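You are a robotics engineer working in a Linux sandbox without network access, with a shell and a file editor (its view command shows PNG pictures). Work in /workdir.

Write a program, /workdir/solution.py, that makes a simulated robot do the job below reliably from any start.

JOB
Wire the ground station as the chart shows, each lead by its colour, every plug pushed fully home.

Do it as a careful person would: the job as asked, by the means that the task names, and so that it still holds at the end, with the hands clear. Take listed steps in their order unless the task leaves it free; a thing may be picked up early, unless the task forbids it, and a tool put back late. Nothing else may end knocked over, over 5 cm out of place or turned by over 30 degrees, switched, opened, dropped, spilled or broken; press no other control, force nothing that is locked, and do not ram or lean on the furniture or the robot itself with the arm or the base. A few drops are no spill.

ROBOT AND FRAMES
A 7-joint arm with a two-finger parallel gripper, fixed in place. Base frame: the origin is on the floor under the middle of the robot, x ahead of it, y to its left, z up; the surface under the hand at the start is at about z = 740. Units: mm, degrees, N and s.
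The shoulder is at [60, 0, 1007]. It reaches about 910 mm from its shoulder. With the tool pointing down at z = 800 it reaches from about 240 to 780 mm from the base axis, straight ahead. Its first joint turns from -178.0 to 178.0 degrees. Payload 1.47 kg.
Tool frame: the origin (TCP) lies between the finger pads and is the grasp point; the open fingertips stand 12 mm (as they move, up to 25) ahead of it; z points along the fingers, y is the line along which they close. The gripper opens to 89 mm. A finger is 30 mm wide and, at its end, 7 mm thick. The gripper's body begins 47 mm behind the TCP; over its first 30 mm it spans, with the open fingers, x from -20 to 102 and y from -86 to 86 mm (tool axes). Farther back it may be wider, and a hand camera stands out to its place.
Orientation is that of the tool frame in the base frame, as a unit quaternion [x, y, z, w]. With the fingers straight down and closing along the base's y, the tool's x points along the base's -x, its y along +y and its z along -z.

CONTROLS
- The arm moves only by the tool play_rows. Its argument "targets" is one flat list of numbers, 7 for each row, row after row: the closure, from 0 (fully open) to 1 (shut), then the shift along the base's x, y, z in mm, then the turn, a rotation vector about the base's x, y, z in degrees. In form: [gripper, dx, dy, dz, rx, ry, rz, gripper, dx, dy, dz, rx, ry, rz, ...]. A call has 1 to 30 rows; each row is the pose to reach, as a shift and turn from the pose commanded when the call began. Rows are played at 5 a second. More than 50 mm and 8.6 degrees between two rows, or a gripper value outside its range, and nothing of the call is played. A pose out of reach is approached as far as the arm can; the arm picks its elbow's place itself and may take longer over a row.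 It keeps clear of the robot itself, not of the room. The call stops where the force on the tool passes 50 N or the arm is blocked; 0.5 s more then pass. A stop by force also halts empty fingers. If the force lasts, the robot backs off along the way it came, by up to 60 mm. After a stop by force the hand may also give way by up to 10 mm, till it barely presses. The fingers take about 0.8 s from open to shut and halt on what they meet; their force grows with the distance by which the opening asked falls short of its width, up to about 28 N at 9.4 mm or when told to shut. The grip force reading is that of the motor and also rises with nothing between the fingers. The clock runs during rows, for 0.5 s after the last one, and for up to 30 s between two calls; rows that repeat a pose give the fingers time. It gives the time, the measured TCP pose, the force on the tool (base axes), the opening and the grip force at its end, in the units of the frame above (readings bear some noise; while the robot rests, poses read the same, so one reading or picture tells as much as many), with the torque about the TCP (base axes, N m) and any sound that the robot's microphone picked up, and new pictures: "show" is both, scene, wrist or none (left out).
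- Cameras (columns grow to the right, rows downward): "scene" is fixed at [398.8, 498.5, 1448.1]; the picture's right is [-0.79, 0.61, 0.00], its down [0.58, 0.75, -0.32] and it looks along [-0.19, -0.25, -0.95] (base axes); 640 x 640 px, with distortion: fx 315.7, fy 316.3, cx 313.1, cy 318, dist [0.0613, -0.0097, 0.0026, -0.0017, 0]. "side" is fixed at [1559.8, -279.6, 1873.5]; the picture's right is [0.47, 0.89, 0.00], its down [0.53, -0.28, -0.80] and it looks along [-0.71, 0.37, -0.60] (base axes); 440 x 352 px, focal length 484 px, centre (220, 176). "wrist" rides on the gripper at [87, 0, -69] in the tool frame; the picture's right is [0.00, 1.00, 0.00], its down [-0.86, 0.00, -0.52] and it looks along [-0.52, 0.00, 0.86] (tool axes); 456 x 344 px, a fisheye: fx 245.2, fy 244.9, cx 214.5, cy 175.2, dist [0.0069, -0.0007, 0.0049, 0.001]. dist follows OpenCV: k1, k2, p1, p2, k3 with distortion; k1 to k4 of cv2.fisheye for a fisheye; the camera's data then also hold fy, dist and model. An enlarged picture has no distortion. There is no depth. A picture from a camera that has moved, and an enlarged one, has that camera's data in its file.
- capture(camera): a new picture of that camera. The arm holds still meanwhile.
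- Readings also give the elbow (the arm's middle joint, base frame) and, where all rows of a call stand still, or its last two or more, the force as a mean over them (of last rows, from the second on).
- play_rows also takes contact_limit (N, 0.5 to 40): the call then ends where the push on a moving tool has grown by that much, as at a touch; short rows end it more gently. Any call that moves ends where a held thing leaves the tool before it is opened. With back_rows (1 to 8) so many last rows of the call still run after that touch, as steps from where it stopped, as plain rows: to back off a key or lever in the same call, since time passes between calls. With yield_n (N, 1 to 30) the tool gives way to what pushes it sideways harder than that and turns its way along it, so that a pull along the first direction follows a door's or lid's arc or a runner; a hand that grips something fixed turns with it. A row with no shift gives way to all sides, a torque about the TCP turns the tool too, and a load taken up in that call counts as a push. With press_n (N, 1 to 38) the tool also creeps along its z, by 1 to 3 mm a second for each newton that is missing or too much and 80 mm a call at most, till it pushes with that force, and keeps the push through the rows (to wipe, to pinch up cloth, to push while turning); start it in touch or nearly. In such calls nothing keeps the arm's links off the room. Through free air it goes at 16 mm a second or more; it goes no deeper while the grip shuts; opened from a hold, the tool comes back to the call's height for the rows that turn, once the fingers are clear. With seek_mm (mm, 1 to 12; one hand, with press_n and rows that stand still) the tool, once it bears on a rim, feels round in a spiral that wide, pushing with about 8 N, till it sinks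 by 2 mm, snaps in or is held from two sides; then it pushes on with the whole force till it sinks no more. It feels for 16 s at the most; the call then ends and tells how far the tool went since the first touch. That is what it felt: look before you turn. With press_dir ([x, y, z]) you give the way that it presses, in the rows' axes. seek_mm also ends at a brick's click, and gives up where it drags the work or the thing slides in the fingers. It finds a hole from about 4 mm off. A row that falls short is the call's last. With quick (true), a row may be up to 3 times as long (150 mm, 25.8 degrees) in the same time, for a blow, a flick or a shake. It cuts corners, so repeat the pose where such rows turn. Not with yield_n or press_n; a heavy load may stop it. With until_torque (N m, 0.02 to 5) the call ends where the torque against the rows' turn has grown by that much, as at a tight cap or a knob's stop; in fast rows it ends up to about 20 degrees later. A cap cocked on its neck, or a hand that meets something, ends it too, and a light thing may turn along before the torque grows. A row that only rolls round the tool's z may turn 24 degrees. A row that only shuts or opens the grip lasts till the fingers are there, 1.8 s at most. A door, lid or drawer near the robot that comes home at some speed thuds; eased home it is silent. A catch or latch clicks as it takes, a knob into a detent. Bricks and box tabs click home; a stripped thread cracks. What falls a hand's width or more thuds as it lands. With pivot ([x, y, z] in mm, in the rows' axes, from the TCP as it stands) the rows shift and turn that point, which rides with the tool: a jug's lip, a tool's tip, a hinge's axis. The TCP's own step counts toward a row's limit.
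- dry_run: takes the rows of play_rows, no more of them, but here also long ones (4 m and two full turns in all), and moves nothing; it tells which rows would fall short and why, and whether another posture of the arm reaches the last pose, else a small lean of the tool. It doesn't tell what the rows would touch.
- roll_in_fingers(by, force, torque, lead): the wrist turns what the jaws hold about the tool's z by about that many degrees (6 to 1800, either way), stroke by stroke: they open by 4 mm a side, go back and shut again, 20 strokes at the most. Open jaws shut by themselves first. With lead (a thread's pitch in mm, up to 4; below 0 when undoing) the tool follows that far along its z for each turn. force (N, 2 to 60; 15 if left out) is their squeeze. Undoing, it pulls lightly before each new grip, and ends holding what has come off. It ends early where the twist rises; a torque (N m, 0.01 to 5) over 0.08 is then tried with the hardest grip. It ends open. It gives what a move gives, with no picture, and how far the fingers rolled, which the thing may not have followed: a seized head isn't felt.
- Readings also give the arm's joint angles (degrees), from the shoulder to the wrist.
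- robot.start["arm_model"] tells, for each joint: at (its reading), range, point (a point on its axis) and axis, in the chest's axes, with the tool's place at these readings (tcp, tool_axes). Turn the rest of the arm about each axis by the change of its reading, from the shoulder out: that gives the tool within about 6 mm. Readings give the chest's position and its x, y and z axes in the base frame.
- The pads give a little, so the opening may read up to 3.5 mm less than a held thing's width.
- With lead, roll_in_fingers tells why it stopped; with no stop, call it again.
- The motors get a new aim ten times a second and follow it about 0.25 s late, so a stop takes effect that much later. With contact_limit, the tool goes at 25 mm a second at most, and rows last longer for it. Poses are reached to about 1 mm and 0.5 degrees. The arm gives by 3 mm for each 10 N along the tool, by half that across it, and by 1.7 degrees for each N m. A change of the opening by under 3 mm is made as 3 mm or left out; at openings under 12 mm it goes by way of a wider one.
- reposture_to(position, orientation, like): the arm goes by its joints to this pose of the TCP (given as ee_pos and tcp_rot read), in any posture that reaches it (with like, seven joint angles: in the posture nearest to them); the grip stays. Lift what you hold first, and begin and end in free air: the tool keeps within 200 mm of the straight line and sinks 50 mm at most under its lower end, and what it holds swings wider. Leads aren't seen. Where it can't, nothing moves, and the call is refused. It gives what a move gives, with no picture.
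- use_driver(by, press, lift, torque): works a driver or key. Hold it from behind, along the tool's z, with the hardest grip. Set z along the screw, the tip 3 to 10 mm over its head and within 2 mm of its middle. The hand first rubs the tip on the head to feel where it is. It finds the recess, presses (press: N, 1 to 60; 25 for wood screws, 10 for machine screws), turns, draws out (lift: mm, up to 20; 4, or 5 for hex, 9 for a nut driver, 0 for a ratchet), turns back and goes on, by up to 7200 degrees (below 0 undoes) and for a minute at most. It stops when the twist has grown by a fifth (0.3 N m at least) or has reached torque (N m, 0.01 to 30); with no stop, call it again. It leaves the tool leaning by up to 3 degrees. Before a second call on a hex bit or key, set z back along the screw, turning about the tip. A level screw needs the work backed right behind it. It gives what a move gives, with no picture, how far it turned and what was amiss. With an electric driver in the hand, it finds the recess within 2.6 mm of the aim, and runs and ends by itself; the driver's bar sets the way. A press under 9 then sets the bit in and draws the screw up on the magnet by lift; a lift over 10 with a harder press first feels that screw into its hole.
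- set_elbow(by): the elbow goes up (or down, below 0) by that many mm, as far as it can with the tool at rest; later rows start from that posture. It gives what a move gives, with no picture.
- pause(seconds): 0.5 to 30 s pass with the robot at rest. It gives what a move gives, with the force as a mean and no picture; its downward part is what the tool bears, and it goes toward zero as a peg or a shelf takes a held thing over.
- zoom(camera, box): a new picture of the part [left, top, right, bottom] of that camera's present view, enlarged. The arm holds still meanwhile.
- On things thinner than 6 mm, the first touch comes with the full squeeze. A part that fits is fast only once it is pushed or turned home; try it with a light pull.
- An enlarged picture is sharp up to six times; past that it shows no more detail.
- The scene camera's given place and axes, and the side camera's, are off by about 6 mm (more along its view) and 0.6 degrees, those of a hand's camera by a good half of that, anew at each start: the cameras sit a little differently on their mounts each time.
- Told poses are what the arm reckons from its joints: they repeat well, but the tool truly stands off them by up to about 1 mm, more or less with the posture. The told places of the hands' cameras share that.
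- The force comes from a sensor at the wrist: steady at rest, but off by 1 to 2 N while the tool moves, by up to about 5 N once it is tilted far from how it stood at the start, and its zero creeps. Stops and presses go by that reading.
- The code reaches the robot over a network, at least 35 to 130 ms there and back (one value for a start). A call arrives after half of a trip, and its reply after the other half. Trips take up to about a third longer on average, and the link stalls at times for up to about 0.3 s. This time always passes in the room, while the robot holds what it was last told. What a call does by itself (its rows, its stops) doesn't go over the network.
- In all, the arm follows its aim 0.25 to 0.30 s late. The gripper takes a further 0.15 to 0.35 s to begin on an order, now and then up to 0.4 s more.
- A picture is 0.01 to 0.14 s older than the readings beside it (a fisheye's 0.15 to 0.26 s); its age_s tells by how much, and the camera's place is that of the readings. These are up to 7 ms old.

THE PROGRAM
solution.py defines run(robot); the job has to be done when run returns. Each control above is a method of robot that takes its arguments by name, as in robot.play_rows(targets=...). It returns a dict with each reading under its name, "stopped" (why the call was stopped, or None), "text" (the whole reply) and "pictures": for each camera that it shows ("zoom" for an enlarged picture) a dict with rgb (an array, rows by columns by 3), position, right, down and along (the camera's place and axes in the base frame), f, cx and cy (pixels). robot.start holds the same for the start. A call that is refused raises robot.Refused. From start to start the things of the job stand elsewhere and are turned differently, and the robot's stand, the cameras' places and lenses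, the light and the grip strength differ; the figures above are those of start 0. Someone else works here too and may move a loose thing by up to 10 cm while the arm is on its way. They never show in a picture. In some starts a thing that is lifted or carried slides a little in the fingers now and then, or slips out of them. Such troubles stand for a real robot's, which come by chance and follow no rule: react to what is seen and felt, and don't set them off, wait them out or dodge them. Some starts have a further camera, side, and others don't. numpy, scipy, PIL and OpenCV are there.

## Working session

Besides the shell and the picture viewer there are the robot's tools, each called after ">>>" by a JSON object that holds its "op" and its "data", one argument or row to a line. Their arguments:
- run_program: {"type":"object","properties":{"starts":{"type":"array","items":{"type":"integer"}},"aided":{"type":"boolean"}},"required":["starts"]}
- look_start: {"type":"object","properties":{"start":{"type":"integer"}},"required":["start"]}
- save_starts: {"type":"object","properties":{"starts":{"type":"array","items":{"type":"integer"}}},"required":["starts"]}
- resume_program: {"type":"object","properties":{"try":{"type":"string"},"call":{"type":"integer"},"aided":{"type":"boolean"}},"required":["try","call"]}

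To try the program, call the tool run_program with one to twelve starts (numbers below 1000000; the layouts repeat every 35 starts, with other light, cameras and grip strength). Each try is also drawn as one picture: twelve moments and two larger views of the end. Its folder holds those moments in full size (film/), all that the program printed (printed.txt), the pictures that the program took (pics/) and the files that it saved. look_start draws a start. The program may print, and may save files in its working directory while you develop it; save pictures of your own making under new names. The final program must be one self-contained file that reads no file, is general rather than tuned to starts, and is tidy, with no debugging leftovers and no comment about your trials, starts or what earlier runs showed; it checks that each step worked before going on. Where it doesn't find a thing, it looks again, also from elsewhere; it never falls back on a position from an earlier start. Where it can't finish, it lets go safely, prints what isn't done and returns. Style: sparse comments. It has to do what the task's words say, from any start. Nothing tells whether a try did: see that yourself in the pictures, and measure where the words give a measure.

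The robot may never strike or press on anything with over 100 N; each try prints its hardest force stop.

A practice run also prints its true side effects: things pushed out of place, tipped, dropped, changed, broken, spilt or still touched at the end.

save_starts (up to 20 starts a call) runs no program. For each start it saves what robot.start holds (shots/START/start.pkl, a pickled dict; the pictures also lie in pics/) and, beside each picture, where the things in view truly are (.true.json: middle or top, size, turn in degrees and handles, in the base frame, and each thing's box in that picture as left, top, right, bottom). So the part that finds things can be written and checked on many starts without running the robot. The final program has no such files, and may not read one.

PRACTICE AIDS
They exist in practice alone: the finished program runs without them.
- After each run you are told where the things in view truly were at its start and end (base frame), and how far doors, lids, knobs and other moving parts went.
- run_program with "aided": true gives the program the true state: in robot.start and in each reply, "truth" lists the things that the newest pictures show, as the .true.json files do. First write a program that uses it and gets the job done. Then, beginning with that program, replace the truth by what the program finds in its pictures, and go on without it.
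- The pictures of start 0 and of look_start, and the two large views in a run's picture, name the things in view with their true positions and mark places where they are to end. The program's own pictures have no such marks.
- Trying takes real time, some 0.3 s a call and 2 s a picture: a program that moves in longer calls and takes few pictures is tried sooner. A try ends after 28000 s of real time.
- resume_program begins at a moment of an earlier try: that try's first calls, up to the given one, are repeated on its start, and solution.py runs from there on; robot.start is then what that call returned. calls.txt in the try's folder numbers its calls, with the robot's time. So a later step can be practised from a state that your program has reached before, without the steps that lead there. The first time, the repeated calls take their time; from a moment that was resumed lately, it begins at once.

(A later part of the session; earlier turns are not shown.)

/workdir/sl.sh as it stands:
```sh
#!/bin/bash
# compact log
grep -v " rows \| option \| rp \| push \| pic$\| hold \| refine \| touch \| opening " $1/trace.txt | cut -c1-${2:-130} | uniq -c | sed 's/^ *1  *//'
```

```bash
cd /workdir && grep -c . runs/013_start15/trace.txt; grep -H "stopped" runs/013_start15/trace.txt runs/013_start30/trace.txt | grep -v "as was aske" | cut -c9-220; grep -i "force\|stop" runs/013_start30/calls.txt | head; for s in 22 27 31 30 15; do echo == $s;  ./sl.sh runs/013_start$s 120 | grep -v "survey\|inspect\|close.*clutter', 0.0,\|tried 0 0 .* 1 \["; done
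```

```text
878
_start15/trace.txt:   #36 60s rows [ 373.4 -140.7   27.9] [0.3, -0.9, 0.4] 20.1 [ 56  34 -12 114 -83  32 132] stopped in row 12: the force on the tool changed by as much as was ask 
_start15/trace.txt:   #75 120s rows [-54.9 -57.5  30.1] [0.0, 0.2, 0.4] 18.7 [  82   13   -2  140   48   26 -132] stopped in row 13: the force on the tool changed by as much as was ask 
_start15/trace.txt:   #113 177s rows [154.9 -61.   28. ] [0.5, -0.9, 0.4] 18.7 [  50   21   14  136 -124   33  148] stopped in row 13: the force on the tool changed by as much as was ask 
_start15/trace.txt:   #152 238s rows [ -51.  -120.9   27.3] [-0.2, -0.4, 0.4] 18.7 [  78    7    1  147   21   29 -114] stopped in row 12: the force on the tool changed by as much as was ask 
_start15/trace.txt:   #189 299s rows [  13.5 -166.5   27.2] [-0.3, -0.2, -0.1] 18.7 [  81    6  -12  147   10   36 -160] stopped in row 11: the force on the tool changed by as much as was ask 
_start15/trace.txt:   #229 360s rows [268.3 -83.4  27.2] [0.2, -0.7, 0.2] 19.0 [ 62  29 -13 118   0  26  40] stopped in row 11: the force on the tool changed by as much as was ask 
_start15/trace.txt:   #268 421s rows [-171.7 -135.7   27.4] [0.0, -0.1, 0.3] 18.7 [ 128    5  -27  152   30   25 -103] stopped in row 12: the force on the tool changed by as much as was ask 
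_start15/trace.txt:   #307 486s rows [ 225.5 -133.5   25.3] [-0.1, -0.5, 0.3] 19.0 [ 60  22 -12 126   9  33  44] stopped in row 12: the force on the tool changed by as much as was ask 
_start15/trace.txt:   #352 573s rows [ 230.8 -192.7   33.7] [0.3, 0.3, 0.5] 13.3 [ 33  12   4 148 -32   0  31] stopped in row 14: the force on the tool changed by as much as was ask 
_start15/trace.txt:   #374 607s rows [ 234.3 -188.    28.6] [0.2, -0.9, 0.6] 20.1 [ 48  14  -6 142  -2  14  14] stopped in row 11: the force on the tool changed by as much as was ask 
_start15/trace.txt:   #404 654s rows [ 280.2 -197.3   29.7] [0.3, -0.6, 1.2] 19.0 [ 36  18   2 135  -8  17  20] stopped in row 11: the force on the tool changed by as much as was ask 
_start15/trace.txt:   #495 811s rows [ 115.8 -172.    27.2] [0.7, -0.8, -0.4] 18.7 [ 56   6   0 153  21  14 -50] stopped in row 11: the force on the tool changed by as much as was ask 
_start15/trace.txt:   #535 876s rows [-222.9  -81.1   29. ] [0.2, -0.6, -0.1] 18.7 [  70   18   27  135   35   36 -125] stopped in row 12: the force on the tool changed by as much as was ask 
_start15/trace.txt:   #575 943s rows [209.  -83.6  27.2] [0.4, -1.5, 0.1] 18.7 [ 60  25  -4 121 -15  33  92] stopped in row 13: the force on the tool changed by as much as was ask 
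_start30/trace.txt:   #37 58s rows [-192.4 -185.1   29.4] [-0.1, -0.7, 0.3] 19.5 [  80    7    6  148   49   37 -136] stopped in row 12: the force on the tool changed by as much as was ask 
_start30/trace.txt:   #74 115s rows [ 206.9 -192.1   27.3] [0.3, 0.3, 0.8] 18.8 [ 48  22  -2 128 -15  24  60] stopped in row 12: the force on the tool changed by as much as was ask 
_start30/trace.txt:   #114 184s rows [265.6 -64.7  30. ] [0.5, 1.1, 1.5] 26.0 [ 60  50   8 101  78 -39 -33] stopped in row 12: the force on the tool changed by as much as was ask 
_start30/trace.txt:   #154 242s rows [-41.3 -60.3  29. ] [-0.4, -0.2, 0.4] 19.2 [  68   20    8  131   19   22 -107] stopped in row 12: the force on the tool changed by as much as was ask 
_start30/trace.txt:   #191 304s rows [ 270.7 -140.4   27.2] [0.3, -0.4, 0.7] 19.2 [ 59  34 -15 110   1  30  44] stopped in row 11: the force on the tool changed by as much as was ask 
_start30/trace.txt:   #231 363s rows [-194.2 -152.4   27.5] [-0.1, -0.4, 0.6] 19.2 [  83    9   11  146   19   26 -104] stopped in row 12: the force on the tool changed by as much as was ask 
_start30/trace.txt:   #268 422s rows [ 371.1 -208.9   27.3] [0.1, -0.2, 1.1] 19.2 [ 46  39 -14 100   6  33  28] stopped in row 12: the force on the tool changed by as much as was ask 
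_start30/trace.txt:   #305 486s rows [-146.3 -219.9   27.5] [-0.1, -0.3, 0.7] 18.8 [109  -3 -20 162  27  18 -87] stopped in row 11: the force on the tool changed by as much as was ask 
_start30/trace.txt:   #344 552s rows [ 130.2 -115.7   25.1] [0.2, -0.5, 1.4] 18.8 [  54   26    2  120   -2   35 -114] stopped in row 13: the force on the tool changed by as much as was ask 
_start30/trace.txt:   #368 600s rows [  73.7 -123.    25.2] [0.1, -0.3, 1.3] 19.2 [ 52  21  10 128  -7  32 -96] stopped in row 12: the force on the tool changed by as much as was ask 
_start30/trace.txt:   #400 650s rows [ 214.7 -157.3   24.9] [-0.1, -0.4, 1.4] 18.8 [ 44  28   2 115  -2  37  60] stopped in row 12: the force on the tool changed by as much as was ask 
_start30/trace.txt:   #424 690s rows [ 250.4 -161.2   27.5] [-0.5, -0.5, 1.0] 19.2 [  39   35    2  103   10   48 -128] stopped in row 12: the force on the tool changed by as much as was ask 
_start30/trace.txt:   #463 762s rows [428.  -35.7  31. ] [-0.7, 1.7, 1.6] 22.0 [ 35  59   3  86 -25 -14  35] stopped in row 12: the force on the tool changed by as much as was ask 
_start30/trace.txt:   #489 810s rows [ 326.3 -137.5   28.2] [-0.6, 1.4, 1.5] 18.8 [ 13  46  34 123  20 -34 -39] stopped in row 11: the force on the tool changed by as much as was ask 
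== 22
. rings 29 29 0.46 [210.6 540.5 740. ] 90.32 [ 0.5 -0.6  0.8 -0.1  0.1 -0. ]
. === next purple 9
. close [3.3 0.3 0. ] ((47, 8, 12, 0, 0), np.float64(0.9), 'clutter', np.float64(0.0), 'bite', 75)
. tried 0 0 left 15.7 force 10 0 [-11.  -15.7  22.4]
. tried 0 1.8 left 15.5 force 9 0 [-10.4 -15.5  15.5]
. tried 0 -1.8 left 14.7 force 12 0 [-10.  -14.7   8.9]
. tried 1.8 0 left -3.1 force 14 0 [-20.1   3.1  -0.2]
. lay down at [306.7 -85.    6.5]
. === next red 0
. close [-1.9  0.6  0. ] ((28, 0, 0, 0, 0), np.float64(0.0), 'clutter', np.float64(0.0), 'bite', 83)
. === next red 3
. close [ 2.6 -0.8  0. ] ((10, 8, 0, 0, 0), np.float64(0.4), 'clutter', np.float64(0.0), 'bite', 161)
. === next purple 9
. close [-1.1 -1.4  0. ] ((47, 0, 0, 0, 0), np.float64(0.2), 'clutter', np.float64(0.0), 'bite', 84)
. TROUBLE the fingers didn't shut on what they were to take
. === next purple 9
. close [-1.7 -1.4  0. ] ((47, 8, -12, 0, 0), np.float64(1.0), 'clutter', np.float64(0.0), 'bite', 75)
. tried 0 0 left 14.2 force 11 0 [ -0.  -14.2   0.2]
. tried 0 1.8 left -1.3 force 28 1 [-0.   1.3 -0.7]
. === next purple 7
. close [-0.2  1.3  0. ] ((10, 0, 0, 0, 0), np.float64(1.4), 'clutter', np.float64(0.36), 'bite', 181)
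. === next orange 8
. close [-1.6  1.4  0. ] ((47, 0, 0, 0, 0), np.float64(0.2), 'clutter', np.float64(0.0), 'bite', 84)
. === next orange 4
. close [-2.6  0.1  0. ] ((28, -8, -12, 0, 0), np.float64(1.6), 'clutter', np.float64(0.0), 'bite', 70)
. === next yellow 5
. close [ 0.1 -1.1  0. ] ((10, 0, 0, 0, 0), np.float64(0.1), 'clutter', np.float64(0.0), 'bite', 181)
. === next yellow 1
. close [-0.8 -0.2  0. ] ((10, 0, 0, 0, 0), np.float64(0.0), 'clutter', np.float64(0.0), 'bite', 181)
. === next blue 6
. close [ 1.6 -0.6  0. ] ((10, 0, 0, 0, 4), np.float64(2.8), 'clutter', np.float64(0.35), 'bite', 89)
. tried 0 0 left 8.8 force 10 0 [-0.5 -8.8 -0.2]
. tried 0 1.8 left 7.6 force 14 0 [-0.6 -7.6 -0.2]
. tried 0 -1.8 left 7.6 force 10 0 [-0.5 -7.6 -0.1]
. tried 1.8 0 left 2.0 force 17 1 [-0.5 -2.  -0.2]
. === next blue 2
. close [-1.4  0.2  0. ] ((10, 0, 0, 0, 0), np.float64(0.0), 'clutter', np.float64(0.0), 'bite', 181)
. real 1882 s, cpu 100 s, sim 915 s
== 27
. rings 29 29 0.41 [159.2 589.6 740. ] 90.18 [-1.  -1.4 -3.3 -0.  -0.2  0.1]
. === next red 0
. close [-1.2 -1.   0. ] ((28, 0, 0, 0, 0), np.float64(0.1), 'clutter', np.float64(0.0), 'bite', 83)
. === next red 3
. close [ 2.  -0.1  0. ] ((10, 0, 0, 0, 0), np.float64(0.0), 'clutter', np.float64(0.0), 'bite', 181)
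. === next orange 8
. close [0.3 0.1 0. ] ((0, 26, 0, 0, 0), np.float64(7.7), 'clutter', np.float64(0.0), 'bite', 138)
. tug plan None
. lay down at [309.2 -95.    6.5]
. === next orange 8
. close [ 2.2 -0.4  0. ] ((47, 0, 0, 0, 0), np.float64(0.2), 'clutter', np.float64(0.0), 'bite', 84)
. === next orange 4
. close [-1.1  0.1  0. ] ((10, -26, 0, 12, 0), np.float64(9.8), 'clutter', np.float64(0.01), 'bite', 89)
. tug plan (np.float64(12.4), array([169.1, -96.4]), array([217.3, -34.3]), array([ 97.3, -72.9]))
. tug spot (array([169.2, -95.4,   6.5]), np.float64(0.0))
. tug ended None 3.0
. === next orange 4
. close [-2.4 -2.6  0. ] ((10, 0, 0, 0, 4), np.float64(2.9), 'clutter', np.float64(0.39), 'bite', 89)
. === next purple 9
. close [ 2.2 -0.8  0. ] ((47, 0, 0, 0, 0), np.float64(0.2), 'clutter', np.float64(0.0), 'bite', 84)
. tried 0 0 left 3.7 force 39 0 [-2.3 -3.4 -0. ]
. TROUBLE the purple plug slipped out
. reseat 9 -4.296506380738756 [-16.7 -47.4  10.6]
. === next purple 7
. close [-0.9 -2.4  0. ] ((10, 0, 0, 0, 4), np.float64(2.5), 'clutter', np.float64(0.19), 'bite', 89)
. TROUBLE something is in the way of the fingers
. === next purple 9
. close [-0.8 -0.9  0. ] ((47, 0, 0, 0, 0), np.float64(3.7), 'clutter', np.float64(0.84), 'bite', 84)
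. tried 0 0 left 13.2 force 13 0 [  1.7 -13.2  -0.1]
. tried 0 1.8 left -1.3 force 21 1 [ 0.6  1.4 -1.3]
. === next purple 7
. close [-0.8 -0.2  0. ] ((10, 0, 0, 0, 0), np.float64(2.0), 'clutter', np.float64(0.45), 'bite', 181)
. === next blue 6
. close [ 0.2 -0.6  0. ] ((10, 8, 0, 0, 0), np.float64(0.5), 'clutter', np.float64(0.0), 'bite', 161)
. === next blue 2
. close [-2.1 -0.   0. ] ((10, -8, -24, 0, 0), np.float64(2.8), 'clutter', np.float64(0.0), 'bite', 177)
. TROUBLE the fingers didn't shut on what they were to take
. === next blue 2
. close [1.  0.5 0. ] ((19, -8, 0, 0, 0), np.float64(1.4), 'clutter', np.float64(0.0), 'bite', 103)
. TROUBLE the fingers didn't shut on what they were to take
. === next blue 2
. close [-0.8 -0.5  0. ] ((28, -8, -12, 0, 0), np.float64(2.3), 'clutter', np.float64(0.0), 'bite', 70)
. TROUBLE the fingers didn't shut on what they were to take
. === next yellow 5
. close [ 0.7 -0.6  0. ] ((10, 0, 0, 0, 0), np.float64(0.1), 'clutter', np.float64(0.0), 'bite', 181)
. === next yellow 1
. close [-0.8 -0.3  0. ] ((10, 0, 0, 0, 0), np.float64(0.0), 'clutter', np.float64(0.0), 'bite', 181)
. === next blue 2
. close [-0.9 -2.   0. ] ((10, -8, -12, 0, 0), np.float64(4.8), 'clutter', np.float64(0.0), 'bite', 165)
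. tug plan None
. TROUBLE the fingers didn't shut on what they were to take
. === next blue 2
. close [-0.3 -0.5  0. ] ((10, -14, 0, 0, 0), np.float64(5.2), 'clutter', np.float64(0.0), 'bite', 130)
. tug plan None
. lay down at [ -49.9 -115.     6.5]
. === next blue 2
. close [ 0.9 -0.2  0. ] ((10, 0, 0, 0, 0), np.float64(0.0), 'clutter', np.float64(0.0), 'bite', 181)
. tried 0 0 left 10.0 force 13 0 [  0.4 -10.   -0.6]
. tried 0 1.8 left 10.5 force 12 0 [ -0.1 -10.5   1.1]
. tried 0 -1.8 left 10.1 force 12 0 [  0.5 -10.1  -1.1]
. tried 1.8 0 left 10.4 force 10 0 [ -0.3 -10.4  -1.4]
. tried -1.8 0 left 1.0 force 3 1 [ 0.4 -1.  -5. ]
. real 2074 s, cpu 136 s, sim 1122 s
== 31
. rings 13 11 0.22 [ 450.7 -313.5  740. ] -1.37 [-0.8 -6.3  7.9 -0.8 -0.1 -1.2]
. rings 14 10 0.14 [ 446.8 -313.9  740. ] 0.84 [ 8.3  7.1 12.8 -3.7  1.2  0.5]
. rings 19 11 1.04 [ 449.6 -309.9  740. ] -0.36 [-1.3 -2.3 10.8 -1.7  0.1 -0.5]
. rings 45 38 0.44 [ 438.9 -311.1  740. ] 0.01 [ 2.3  2.2  2.8 -0.  -0.   0. ]
      2    refused reposture_to it found no way there; nothing moved [ 254. -162. 1011.] [-23. -61. -18. 156.  -8.  72. -32.]
. === next yellow 1
. close [-2.2 -0.2  0. ] ((10, 0, 0, 0, 4), np.float64(3.2), 'clutter', np.float64(0.46), 'bite', 89)
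. === next yellow 5
. close [ 1.2 -1.1  0. ] ((10, 0, 0, 0, 0), np.float64(0.1), 'clutter', np.float64(0.0), 'bite', 181)
. === next red 0
. close [-1.2  1.7  0. ] ((28, 0, 0, 0, 0), np.float64(0.0), 'clutter', np.float64(0.0), 'bite', 83)
. === next purple 9
. close [1.7 0.3 0. ] ((0, 8, 0, 0, 0), np.float64(3.3), 'clutter', np.float64(0.02), 'bite', 230)
. lay down at [253.  -95.    6.5]
. === next purple 9
. close [ 1.8 -1.2  0. ] ((47, 0, 0, 0, 0), np.float64(0.2), 'clutter', np.float64(0.0), 'bite', 84)
. tried 0 0 left 13.0 force 12 0 [  0.1 -13.    0.2]
. tried 0 1.8 left -3.4 force 42 0 [-1.1  3.4  3.2]
. TROUBLE the purple plug slipped out
. reseat 9 -2.7732069463578206 [-22.1   8.2   3.9]
. === next purple 7
. close [-1.3  1.5  0. ] ((10, 0, 0, 0, 0), np.float64(0.0), 'clutter', np.float64(0.0), 'bite', 181)
. === next blue 6
. close [0.4 1.1 0. ] ((10, 0, 0, 0, 0), np.float64(0.1), 'clutter', np.float64(0.0), 'bite', 181)
. === next orange 4
. close [-0.4  0.9  0. ] ((0, 20, 180, 0, 0), np.float64(7.0), 'clutter', np.float64(0.0), 'bite', 161)
. tug plan None
. lay down at [-45.8 -95.    6.5]
refused reposture_to it found no way there; nothing moved [ 254. -162. 1011.] [-23. -61. -18. 156.  -8.  72. -32.]
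. === next orange 4
. close [-1.4  0.7  0. ] ((10, 0, 0, 0, 0), np.float64(0.0), 'clutter', np.float64(0.0), 'bite', 181)
refused reposture_to it found no way there; nothing moved [ 254. -162. 1011.] [-23. -61. -18. 156.  -8.  72. -32.]
. === next blue 2
. close [-1.2  0.9  0. ] ((10, 0, 0, 0, 0), np.float64(0.0), 'clutter', np.float64(0.0), 'bite', 181)
refused reposture_to it found no way there; nothing moved [ 254. -162. 1011.] [-23. -61. -18. 156.  -8.  72. -32.]
. === next red 3
. close [ 2.4 -1.   0. ] ((10, 0, 0, 0, 4), np.float64(2.9), 'clutter', np.float64(0.38), 'bite', 89)
. === next orange 8
. close [ 1.  -1.4  0. ] ((47, 20, 24, 0, 0), np.float64(9.3), 'clutter', np.float64(0.0), 'bite', 46)
. tug plan (np.float64(4.1), array([247.3, -76.2]), array([-103. , -147.6]), array([270.1, -89.9]))
. tug spot (array([247.3, -76.2,   6.5]), np.float64(0.0))
. tug ended stopped in row 6: the force on the tool changed by as much as was asked; the commanded pose now lies on the 
refused reposture_to it found no way there; nothing moved [ 254. -162. 1011.] [-23. -61. -18. 156.  -8.  72. -32.]
. === next orange 8
. close [-0.9 -0.8  0. ] ((47, -8, 12, 0, 0), np.float64(10.7), 'clutter', np.float64(2.34), 'bite', 75)
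. tug plan (np.float64(3.4), array([ 236.2, -149.4]), array([-136.5,   31.1]), array([ 242.6, -111.6]))
. tug spot (array([ 236.8, -150.2,    6.5]), np.float64(0.0))
. tug ended stopped in row 6: the force on the tool changed by as much as was asked; the commanded pose now lies on the 
. === next orange 8
. close [ 0.2 -1.9  0. ] ((47, 0, 0, 0, 0), np.float64(0.2), 'clutter', np.float64(0.0), 'bite', 84)
. real 1944 s, cpu 163 s, sim 1021 s
== 30
. rings 29 29 0.3 [209.6 540.4 740. ] 90.06 [ 3.1  4.9 -3.8 -0.2  0.1 -0.3]
. === next red 0
. close [-0.7  0.6  0. ] ((28, 0, 0, 0, 0), np.float64(0.0), 'clutter', np.float64(0.0), 'bite', 83)
. === next red 3
. close [ 2.3 -0.7  0. ] ((10, 0, 0, 0, 0), np.float64(0.1), 'clutter', np.float64(0.03), 'bite', 181)
. === next purple 9
. close [2. 0. 0.] ((47, 8, 12, 0, 0), np.float64(6.7), 'clutter', np.float64(1.42), 'bite', 75)
. tug plan None
. === next purple 7
. close [-1.3  0.4  0. ] ((10, -8, 0, 0, 0), np.float64(0.4), 'clutter', np.float64(0.0), 'bite', 161)
. === next blue 6
. close [-0.7  1.2  0. ] ((10, 0, 0, 0, 0), np.float64(0.0), 'clutter', np.float64(0.0), 'bite', 181)
. === next blue 2
. close [-0.6  0.5  0. ] ((10, 0, 0, 0, 0), np.float64(0.0), 'clutter', np.float64(0.0), 'bite', 181)
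. === next yellow 5
. close [ 1.3 -1.1  0. ] ((10, 0, 0, 0, 0), np.float64(0.1), 'clutter', np.float64(0.0), 'bite', 181)
. === next yellow 1
. close [-1.2 -0.   0. ] ((10, 0, 0, 0, 0), np.float64(0.0), 'clutter', np.float64(0.0), 'bite', 181)
. === next orange 4
. close [-0.5 -0.3  0. ] ((47, 0, 0, 0, 0), np.float64(9.7), 'clutter', np.float64(2.11), 'bite', 84)
. tug plan (np.float64(2.9), array([ 130.1, -115.4]), array([156.4, -89.1]), array([ 184.7, -152. ]))
. tug spot (array([ 130.1, -116.4,    6.5]), np.float64(0.0))
. tug ended stopped in row 5: the force on the tool changed by as much as was asked; the commanded pose now lies on the 
. === next orange 4
. close [-8.7  0.6  0. ] ((0, 0, 0, 12, 0), np.float64(4.3), 'clutter', np.float64(0.0), 'bite', 220)
. lay down at [ 125.4 -135.     6.5]
. === next orange 4
. close [-1.9  0.6  0. ] ((0, 0, 180, 22, 0), np.float64(4.8), 'clutter', np.float64(0.0), 'bite', 110)
. tug plan (np.float64(1.8), array([ 214.6, -157.7]), array([117.4, -24.8]), array([ 239.3, -162.1]))
. tug spot (array([ 214.6, -157.7,    6.5]), np.float64(0.0))
. tug ended None 3.2
. === next orange 4
. close [-1.5  0.5  0. ] ((10, 0, 0, 0, 0), np.float64(0.1), 'clutter', np.float64(0.0), 'bite', 181)
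. === next orange 8
. close [-0.4 -1.   0. ] ((47, 14, 0, 0, 0), np.float64(5.7), 'clutter', np.float64(0.0), 'bite', 57)
. tug plan (np.float64(7.9), array([ 218.7, -124.6]), array([-129.6,  -93.8]), array([300.8, -95.9]))
. lay down at [ 340.3 -125.     6.5]
. === next orange 8
. close [ 0.9 -0.4  0. ] ((47, 0, 0, 0, 0), np.float64(0.3), 'clutter', np.float64(0.0), 'bite', 84)
. real 1801 s, cpu 125 s, sim 872 s
== 15
. rings 29 29 0.33 [159.5 490.1 740. ] 89.95 [ 0.8 -1.8  6.5 -0.1  0.2 -0. ]
. === next orange 8
. close [ 1.6 -0.9  0. ] ((47, 0, 0, 0, 0), np.float64(0.1), 'clutter', np.float64(0.0), 'bite', 84)
. === next orange 4
. close [-0.4  0.7  0. ] ((19, -8, 0, 0, 0), np.float64(0.9), 'clutter', np.float64(0.0), 'bite', 103)
. === next purple 9
. close [ 2.1 -2.1  0. ] ((47, 0, 0, 0, 0), np.float64(0.8), 'clutter', np.float64(0.17), 'bite', 84)
. === next purple 7
. close [0.5 0.9 0. ] ((10, 0, 0, 0, 0), np.float64(0.0), 'clutter', np.float64(0.0), 'bite', 181)
. === next yellow 1
. close [0.1 0.8 0. ] ((10, 0, 0, 0, 0), np.float64(0.1), 'clutter', np.float64(0.0), 'bite', 181)
. === next yellow 5
. close [ 1.3 -1.2  0. ] ((10, 0, 0, 0, 0), np.float64(0.1), 'clutter', np.float64(0.02), 'bite', 181)
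. === next blue 2
. close [-1.6  1.2  0. ] ((10, 0, 0, 0, 0), np.float64(0.3), 'clutter', np.float64(0.0), 'bite', 181)
. === next blue 6
. close [ 0.8 -1.3  0. ] ((10, 0, 0, 0, 0), np.float64(10.0), 'clutter', np.float64(3.57), 'bite', 181)
. tug plan (np.float64(3.2), array([ 225.2, -133.5]), array([-161.9,  -78.6]), array([ 122.2, -184.8]))
. tug spot (array([ 225.2, -133.5,    6.5]), np.float64(0.0))
. tug ended stopped in row 5: the force on the tool changed by as much as was asked; the commanded pose now lies on the 
. === next blue 6
. close [2.3 0.2 0. ] ((10, 0, 0, 0, 4), np.float64(5.0), 'clutter', np.float64(0.91), 'bite', 89)
. tug plan None
. TROUBLE the blue plug has moved
. === next blue 6
. close [2.4 0.7 0. ] ((19, 0, 12, 0, 4), np.float64(6.2), 'clutter', np.float64(0.9), 'bite', 43)
. tug plan None
. carry stopped stopped in row 2: the force on the tool changed by as much as was asked; the commanded pose now lies on 
. TROUBLE the blue lead got caught or slipped
. === next blue 6
. close [ 1.3 -0.6  0. ] ((10, 0, 0, 0, 0), np.float64(10.0), 'clutter', np.float64(4.53), 'bite', 181)
. tug plan None
. lay down at [ 286.9 -195.     6.5]
. === next blue 6
. close [ 1.5 -1.1  0. ] ((10, 0, 0, 0, 0), np.float64(3.8), 'clutter', np.float64(0.95), 'bite', 181)
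. tried 0 0 left 8.3 force 11 0 [ 0.5 -8.3 -2.8]
. tried 0 1.8 left 8.8 force 16 0 [ 0.3 -8.8 -2.3]
. tried 0 -1.8 left 8.4 force 16 0 [ 0.1 -8.4 -2. ]
. tried 1.8 0 left 8.4 force 11 0 [ 0.3 -8.4 -2.2]
. tried -1.8 0 left 8.4 force 17 0 [-0.4 -8.4 -1.3]
. tried 0 3.6 left 8.3 force 18 0 [-0.2 -8.3  0.2]
. tried 0 -3.6 left 8.6 force 11 0 [-0.3 -8.6 -0.4]
. tried 1.8 2 left 8.5 force 10 0 [ 0.3 -8.5 -0. ]
. tried -1.8 2 left 8.5 force 13 0 [-0.1 -8.5  0.2]
. tried 1.8 -2 left 8.3 force 14 0 [ 0.3 -8.3 -0.1]
. tried -1.8 -2 left 8.0 force 11 0 [ 0.  -8.  -0.1]
. lay down at [ 112.1 -165.     6.5]
. === next blue 6
. close [-0.2 -1.6  0. ] ((10, 0, 0, 0, 0), np.float64(0.0), 'clutter', np.float64(0.0), 'bite', 181)
. === next red 0
. close [-0.9  1.4  0. ] ((28, 0, 0, 0, 0), np.float64(0.0), 'clutter', np.float64(0.0), 'bite', 83)
. === next red 3
. close [ 2.5 -0.5  0. ] ((10, 0, 0, 0, 0), np.float64(0.3), 'clutter', np.float64(0.08), 'bite', 181)
. tried 0 0 left 7.7 force 10 0 [ 0.1 -7.7 -0.5]
. tried 0 1.8 left 1.1 force 19 1 [-0.1 -1.  -0.2]
. real 2256 s, cpu 134 s, sim 1015 s
```

```bash
cd /workdir && ls && wc -l src/*.py debug.py && cat build.sh debug.py src/00_head.py src/10_view.py src/20_kin.py
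```

```text
__pycache__
base.py
build.sh
cam.py
coarse.py
debug.py
ed.py
exp1.py
kin.py
kin2.py
kq.py
layouts.py
lib.py
mont.py
ortho.py
pics
runs
shots
showlog.py
sl.sh
solution.py
src
start0
t.py
tmp
  112 src/00_head.py
  145 src/10_view.py
   54 src/20_kin.py
  235 src/30_arm.py
  166 src/40_station.py
  111 src/50_plugs.py
  176 src/60_grasp.py
   83 src/62_tug.py
   82 src/65_order.py
  415 src/70_job.py
   55 debug.py
 1634 total
#!/bin/bash
cd /workdir
python3 - "$@" <<'P'
import glob,sys
parts=[open(f).read().strip('\n') for f in sorted(glob.glob('src/*.py'))]+[open(f).read().strip('\n') for f in sys.argv[1:]]
open('solution.py','w').write('\n\n\n'.join(parts)+'\n')
P
python3 -m py_compile solution.py && wc -l solution.py
import pickle as _pk, time as _time
_LOG = []
_ARM = [None]
_OUT = open('trace.txt', 'w')
def _say(*a):
    print(*a, file=_OUT, flush=True)
def trace(*a):
    _say('.', *a)
def keep(tag, **kw):
    kw = {k: ({a: b for a, b in vars(v).items() if a in ('centre', 'axes', 'colour', 'place')} if isinstance(v, (View, Plug)) else v) for k, v in kw.items()}
    _LOG.append((tag, kw))
def _state():
    s = _ARM[0].planner.station
    return s and (*s.origin[:2], s.facing, set(s.filled))
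class _Spy:
    def __init__(s, r): s._r = r; s.start = r.start; s.Refused = r.Refused; s.n = 0; s.clock = 0
    def __getattr__(s, name):
        f = getattr(s._r, name)
        def call(**kw):
            try: rep = f(**kw)
            except s._r.Refused as e:
                _say('   refused', name, str(e)[:80], np.round(kw.get('position', [])), np.round(kw.get('like', []))); raise
            s.n += 1; s.clock = rep.get('clock', s.clock)
            st = _ARM[0].planner.station
            where = rep.get('ee_pos') and (st.local(np.array(rep['ee_pos'])).round(1) if st else rep['ee_pos'])
            if name == 'reposture_to': _say('   #%d %.0fs rp' % (s.n, s.clock), where, np.round(rep['joint angles']).astype(int), 'dq %.0f' % np.abs(np.array(rep['joint angles']) - kw['like']).max(), rep['stopped'] or '', rep.get('heard', ''))
            if name == 'play_rows': _say('   #%d %.0fs rows' % (s.n, s.clock), where, rep.get('mean force', rep['wrist_force']), rep['opening'], np.round(rep['joint angles']).astype(int), (rep['stopped'] or '')[:70], rep.get('heard', ''))
            if rep.get('heard') and 'snap' not in rep['heard']: _say('. HEARD', s.n, rep['heard'])
            if name == 'dry_run' and 'short' in rep['text']: _say('   dry', rep['text'][:200].replace('\n', ' '))
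            if name in ('capture', 'zoom'):
                a = _ARM[0]
                _say('   #%d pic' % s.n)
                keep('pic', n=s.n, pic=list(rep['pictures'].values())[0], p=a.p, R=a.R, fix=a.fix, opening=a.opening, station=_state())
            return rep
        return call
_init = Arm.__init__
def _spy_init(self, robot):
    _ARM[0] = self; _init(self, robot)
Arm.__init__ = _spy_init
_survey = Job.survey
def _spy_survey(self):
    plugs = _survey(self)
    trace('survey #%d' % self.arm.robot.n, sorted(self.station.filled), len(plugs))
    keep('survey', n=self.arm.robot.n, pics=[v.picture for v in self.views], fix=self.arm.fix, station=_state(), plugs=[(p.colour, p.centre, p.heading) for p in plugs])
    return plugs
Job.survey = _spy_survey
_run = run
def run(robot):
    t = _time.time(); c = _time.process_time()
    np.set_printoptions(precision=1, suppress=True, linewidth=200)
    spy = _Spy(robot)
    try: _run(spy)
    finally:
        _pk.dump(_LOG, open('log.pkl', 'wb'))
        _say('. real %.0f s, cpu %.0f s, sim %.0f s' % (_time.time() - t, _time.process_time() - c, spy.clock))
"""Wire the ground station as its chart shows.

The station's frame has x to the right along the fronts of the devices, y into them and z up
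from the table; its origin lies under the power box's middle socket.
"""
import itertools
from collections import Counter
from dataclasses import dataclass, replace
from functools import cache, cached_property
from typing import NamedTuple

import cv2
import numpy as np
from scipy import ndimage
from scipy.optimize import least_squares, linear_sum_assignment
from scipy.spatial import ConvexHull, distance
from scipy.spatial.transform import Rotation as Rot

TABLE = 740.0
UP = np.array([0.0, 0.0, 1.0])

HUES = {"red": 0.0, "orange": 21.0, "yellow": 47.0, "blue": 214.0, "purple": 277.0}

# Sockets in the order in which the chart draws them: device, label, place along the front.
SOCKETS = [
    ("receiver", "DC IN", -180.0), ("receiver", "AV OUT", -130.0),
    ("power box", "5 V", -48.0), ("power box", "12 V", 0.0), ("power box", "9 V", 48.0),
    ("recorder", "AV IN", 124.0), ("recorder", "DC IN", 172.0), ("recorder", "AV OUT", 220.0),
    ("monitor", "DC IN", 302.0), ("monitor", "AV IN", 352.0),
]
SOCKET_HEIGHT = 40.0
DEVICES = {
    "receiver": [(-211, 0, 0), (-99, 72, 72)],
    "power box": [(-73, 0, 0), (73, 86, 82)],
    "recorder": [(99, 0, 0), (245, 76, 72)],
    "monitor": [(271, 0, 0), (433, 46, 182)],
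}
ANTENNAS = [(-220, 38, 70), (-152, 82, 155)]
CHART_AND_WALL = [[(-255, 118, 0), (255, 400, 200)], [(-255, 155, 200), (255, 400, 400)],
                  [(-2000, 290, 0), (2000, 400, 2000)]]
FIELD = (-480, -300), (660, 110)
CHART_FOOT, CHART_LEAN = np.array([0.0, 124.0, 88.0]), 20.0

PLUG_HALF = np.array([15.0, 6.5, 6.5])
PLUG_ROUNDING = 2.75
SLEEVE = 10.0
LEAD_LENGTH = 440.0

FULL_OPENING = 88.8
READY_OPENING = 20.0


class Trouble(Exception):
    """A step didn't work."""


def unit(v):
    v = np.asarray(v, float)
    return v / np.linalg.norm(v)


def wrap(degrees):
    return (degrees + 180.0) % 360.0 - 180.0


def turn(axis, degrees):
    return Rot.from_rotvec(unit(axis) * degrees, degrees=True).as_matrix()


def angle_between(A, B):
    return np.degrees(Rot.from_matrix(A @ B.T).magnitude())


def level(heading):
    return np.array([np.cos(np.radians(heading)), np.sin(np.radians(heading)), 0.0])


def heading_of(v):
    return np.degrees(np.arctan2(v[..., 1], v[..., 0]))


def tool_axes(heading, tilt=0.0, roll=0.0):
    """Fingers down with the camera toward the heading, then leaning back by tilt and to the right by roll."""
    return Rot.from_euler("ZXY", [heading, 180 + roll, tilt], degrees=True).as_matrix()


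def rot_y(a):
    c, s, o = np.cos(a), np.sin(a), np.zeros_like(a)
    return np.stack([c, o, s, o, o + 1, o, -s, o, c], -1).reshape(np.shape(a) + (3, 3))


def rot_z(a):
    c, s, o = np.cos(a), np.sin(a), np.zeros_like(a)
    return np.stack([c, -s, o, s, c, o, o, o, o + 1], -1).reshape(np.shape(a) + (3, 3))


def corners(low, high):
    return np.array(list(itertools.product(*zip(low, high))), float)


def is_av(socket):
    return SOCKETS[socket][1].startswith("AV")


def pin_length(socket):
    return 14.0 if is_av(socket) else 10.0


def socket_name(socket):
    return " ".join(SOCKETS[socket][:2])


class View:
    """A picture with its camera. fix corrects the camera's mount: a shift and a turn in its own axes."""

    def __init__(self, picture, fix=np.zeros(6)):
        self.picture, self.rgb = picture, picture["rgb"]
        u, _, v = np.linalg.svd(np.array([picture[k] for k in ("right", "down", "along")], float))
        self.place = np.array(picture["position"], float) + fix[:3] @ u @ v
        self.axes = Rot.from_rotvec(fix[3:], degrees=True).as_matrix() @ u @ v
        self.focal = np.array([picture["f"], picture.get("fy", picture["f"])])
        self.centre = np.array([picture["cx"], picture["cy"]])
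        self.model, self.dist = picture.get("model"), picture.get("dist")

    def project(self, points):
        return self.pixels((np.asarray(points, float) - self.place) @ self.axes.T)

    def pixels(self, seen):
        k = self.dist
        if self.model == "fisheye":
            r = np.maximum(np.hypot(seen[..., 0], seen[..., 1]), 1e-9)
            a = np.arctan2(r, seen[..., 2])
            xy = seen[..., :2] * (a * np.polyval([*k[3::-1], 1], a * a) / r)[..., None]
        else:
            xy = np.clip(seen[..., :2] / np.maximum(seen[..., 2:], 1e-3), -1.8, 1.8)
            if self.model:
                x, y = xy[..., 0], xy[..., 1]
                r2 = x * x + y * y
                gain = np.polyval([k[4], k[1], k[0], 1], r2)
                xy = np.stack([x * gain + 2 * k[2] * x * y + k[3] * (r2 + 2 * x * x),
                               y * gain + k[2] * (r2 + 2 * y * y) + 2 * k[3] * x * y], -1)
        return xy * self.focal + self.centre

    def sample(self, image, points):
        """The image's values at a 2-D array of points; zero where they are out of the picture."""
        uv = self.project(points).astype(np.float32)
        return cv2.remap(image, uv[..., 0], uv[..., 1], cv2.INTER_LINEAR)

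    def scale(self, point):
        """Millimetres to a pixel at a point."""
        return 1 / np.linalg.norm(self.project(point + self.axes[0]) - self.project(point))

    @cached_property
    def colours(self):
        """For each lead's colour, how surely each pixel has it."""
        image = balanced(self.rgb)
        hue, saturation, value = cv2.split(cv2.cvtColor(image, cv2.COLOR_RGB2HSV))
        strength = ramp(saturation * value / (value + 0.05), 0.22, 0.46)
        off = np.array([np.abs(wrap(hue - h)) for h in HUES.values()])
        return {name: strength * (off.argmin(0) == k) * (off[k] < 32) for k, name in enumerate(HUES)}

    @cached_property
    def coloured(self):
        return sum(self.colours.values())

    def others(self, colour):
        return self.coloured - self.colours[colour]


class Overview(View):
    """The leads on the table as seen from above, pieced together from the sharpest views."""

    def __init__(self, station, views):
        self.station = station
        grid = station.base(sheet([0, 0, 3], [1, 0, 0], [0, 1, 0], *map(np.arange, *FIELD)))
        sharpest, images = np.zeros(grid.shape[:2]), np.zeros((*grid.shape[:2], len(HUES)), np.float32)
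        for view in views:
            *colours, inside = view.sample(np.dstack([*view.colours.values(), np.ones_like(view.coloured)]), grid).transpose(2, 0, 1)
            sharpness = (inside > 0.99) * view.focal[0] / np.linalg.norm(grid - view.place, axis=-1)
            images[sharpness > sharpest] = np.dstack(colours)[sharpness > sharpest]
            sharpest = np.maximum(sharpest, sharpness)
        self.colours = dict(zip(HUES, images.transpose(2, 0, 1).copy()))

    def project(self, points):
        return self.station.local(points)[..., :2] - FIELD[0]


def sheet(origin, across, down, columns, rows):
    """Points of a flat grid, rows by columns."""
    return (np.asarray(origin, float) + np.multiply.outer(np.asarray(rows, float), down)[:, None]
            + np.multiply.outer(np.asarray(columns, float), across)[None])


def white_of(rgb):
    """The colour of the picture's bright, plain surfaces."""
    px = rgb[::3, ::3].reshape(-1, 3).astype(np.float32) + 1
    top = px.max(1)
    plain = (px.min(1) > 0.55 * top) & (top < 253)
    if plain.sum() < 50:
        return np.full(3, top.max(), np.float32)
    px = px[plain]
    return np.median(px[px.sum(1) >= np.median(px.sum(1))], 0)


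def balanced(rgb, white=None):
    return cv2.GaussianBlur(rgb.astype(np.float32), (0, 0), 0.6) / (white_of(rgb) if white is None else white)


def ramp(x, low, high):
    return np.clip((x - low) / (high - low), 0, 1)


class Station:
    """Where the row of devices stands, and which of its sockets hold a plug."""

    def __init__(self, x, y, facing):
        self.origin, self.facing = np.array([x, y, TABLE]), facing
        self.axes = np.column_stack([level(facing - 90), level(facing), UP])
        self.inward = self.axes[:, 1]
        self.filled = set()

    def local(self, points):
        return (points - self.origin) @ self.axes

    def base(self, points):
        return np.asarray(points, float) @ self.axes.T + self.origin

    def socket(self, index):
        return self.base([SOCKETS[index][2], 0.0, SOCKET_HEIGHT])

    def plug_box(self, index):
        x = SOCKETS[index][2]
        return [(x - 7, -42, SOCKET_HEIGHT - 7), (x + 7, 0, SOCKET_HEIGHT + 7)]

    def boxes(self):
        return np.array([*DEVICES.values(), ANTENNAS, *CHART_AND_WALL, *map(self.plug_box, self.filled)], float)

    def distance(self, points):
        """From each point to the nearest part of the station; below zero inside it."""
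        p, best = self.local(points).astype(np.float32), np.inf
        for low, high in self.boxes().astype(np.float32):
            out = np.maximum(low - p, p - high)
            best = np.minimum(best, np.linalg.norm(np.maximum(out, 0), axis=-1) + np.minimum(out.max(-1), 0))
        return best

    def hides(self, eye, points, margin=4.0):
        """Whether the station stands between the eye and each point."""
        start = self.local(eye)
        way = self.local(points) - start + 1e-6
        hidden = np.zeros(way.shape[:-1], bool)
        for low, high in self.boxes():
            a, b = (low - margin - start) / way, (high + margin - start) / way
            enter, leave = np.minimum(a, b).max(-1), np.maximum(a, b).min(-1)
            hidden |= (enter < leave) & (enter < 1) & (leave > 0)
        return hidden


class Kinematics:
    """The arm as a chain of z, y, z, y, z, y, z joints, measured from its model."""

    def __init__(self, start):
        model = start["arm_model"]
        R, shift, points = np.eye(3), np.zeros(3), []
        for point, axis, at in zip(np.array(model["point"]), model["axis"], model["at"]):
            points.append(R @ point + shift)
            back = Rot.from_rotvec(-unit(axis) * at, degrees=True).as_matrix()
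            shift, R = shift + R @ (point - back @ point), R @ back
        flat = np.array([1.0, 0.0, 1.0])
        self.shoulder = points[1] + start["chest position"]
        self.upper = (points[3] - points[1]) * flat
        self.fore = (points[5] - points[3]) * flat
        self.hand = (R @ model["tcp"] + shift - points[5]) * flat
        self.mount = np.round(R @ np.transpose(model["tool_axes"]))
        self.limits = np.array(model["range"], float)

    def forward(self, q):
        """Elbow, wrist, TCP and tool axes for joint angles of shape (..., 7)."""
        a = np.moveaxis(np.radians(q), -1, 0)
        R3 = rot_z(a[0]) @ rot_y(a[1]) @ rot_z(a[2])
        R4 = R3 @ rot_y(a[3])
        R6 = R4 @ rot_z(a[4]) @ rot_y(a[5])
        elbow = self.shoulder + R3 @ self.upper
        wrist = elbow + R4 @ self.fore
        return elbow, wrist, wrist + R6 @ self.hand, R6 @ rot_z(a[6]) @ self.mount

    def postures(self, p, R):
        """Joint angles that reach a pose, sampled along the last joint."""
        q7 = np.radians(np.arange(*self.limits[6], 1.5))
        R6 = R @ self.mount.T @ rot_z(-q7)
        reach = p - R6 @ self.hand - self.shoulder
        a, b = np.linalg.norm(self.upper), np.linalg.norm(self.fore)
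        bend = ((reach ** 2).sum(1) - a * a - b * b) / (2 * a * b)
        q4 = np.arccos(np.clip(bend, -1, 1)) + np.arctan2(*self.upper[::2]) - np.arctan2(*self.fore[::2])
        v = rot_y(-q4) @ self.upper + self.fore
        w = np.einsum("nji,nj->ni", R6, reach)
        sine = -w[:, 1] / v[:, 0]
        ok = (np.abs(bend) < 1) & (np.abs(sine) < 1)
        q4, q7, R6, v, w, first = q4[ok], q7[ok], R6[ok], v[ok], w[ok], np.arcsin(sine[ok])
        found = []
        for q5 in (first, np.pi - first):
            q6 = np.arctan2(v[:, 0] * np.cos(q5), v[:, 2]) - np.arctan2(w[:, 0], w[:, 2])
            R3 = R6 @ rot_y(-q6) @ rot_z(-q5) @ rot_y(-q4)
            for s in (1, -1):
                found.append(np.column_stack([
                    np.arctan2(s * R3[:, 1, 2], s * R3[:, 0, 2]), s * np.arccos(np.clip(R3[:, 2, 2], -1, 1)),
                    np.arctan2(s * R3[:, 2, 1], -s * R3[:, 2, 0]), q4, q5, q6, q7]))
        q = np.degrees(np.vstack(found))
        q[:, 4:6] = (q[:, 4:6] + 180) % 360 - 180
        return q[((q > self.limits[:, 0]) & (q < self.limits[:, 1])).all(1)]
```

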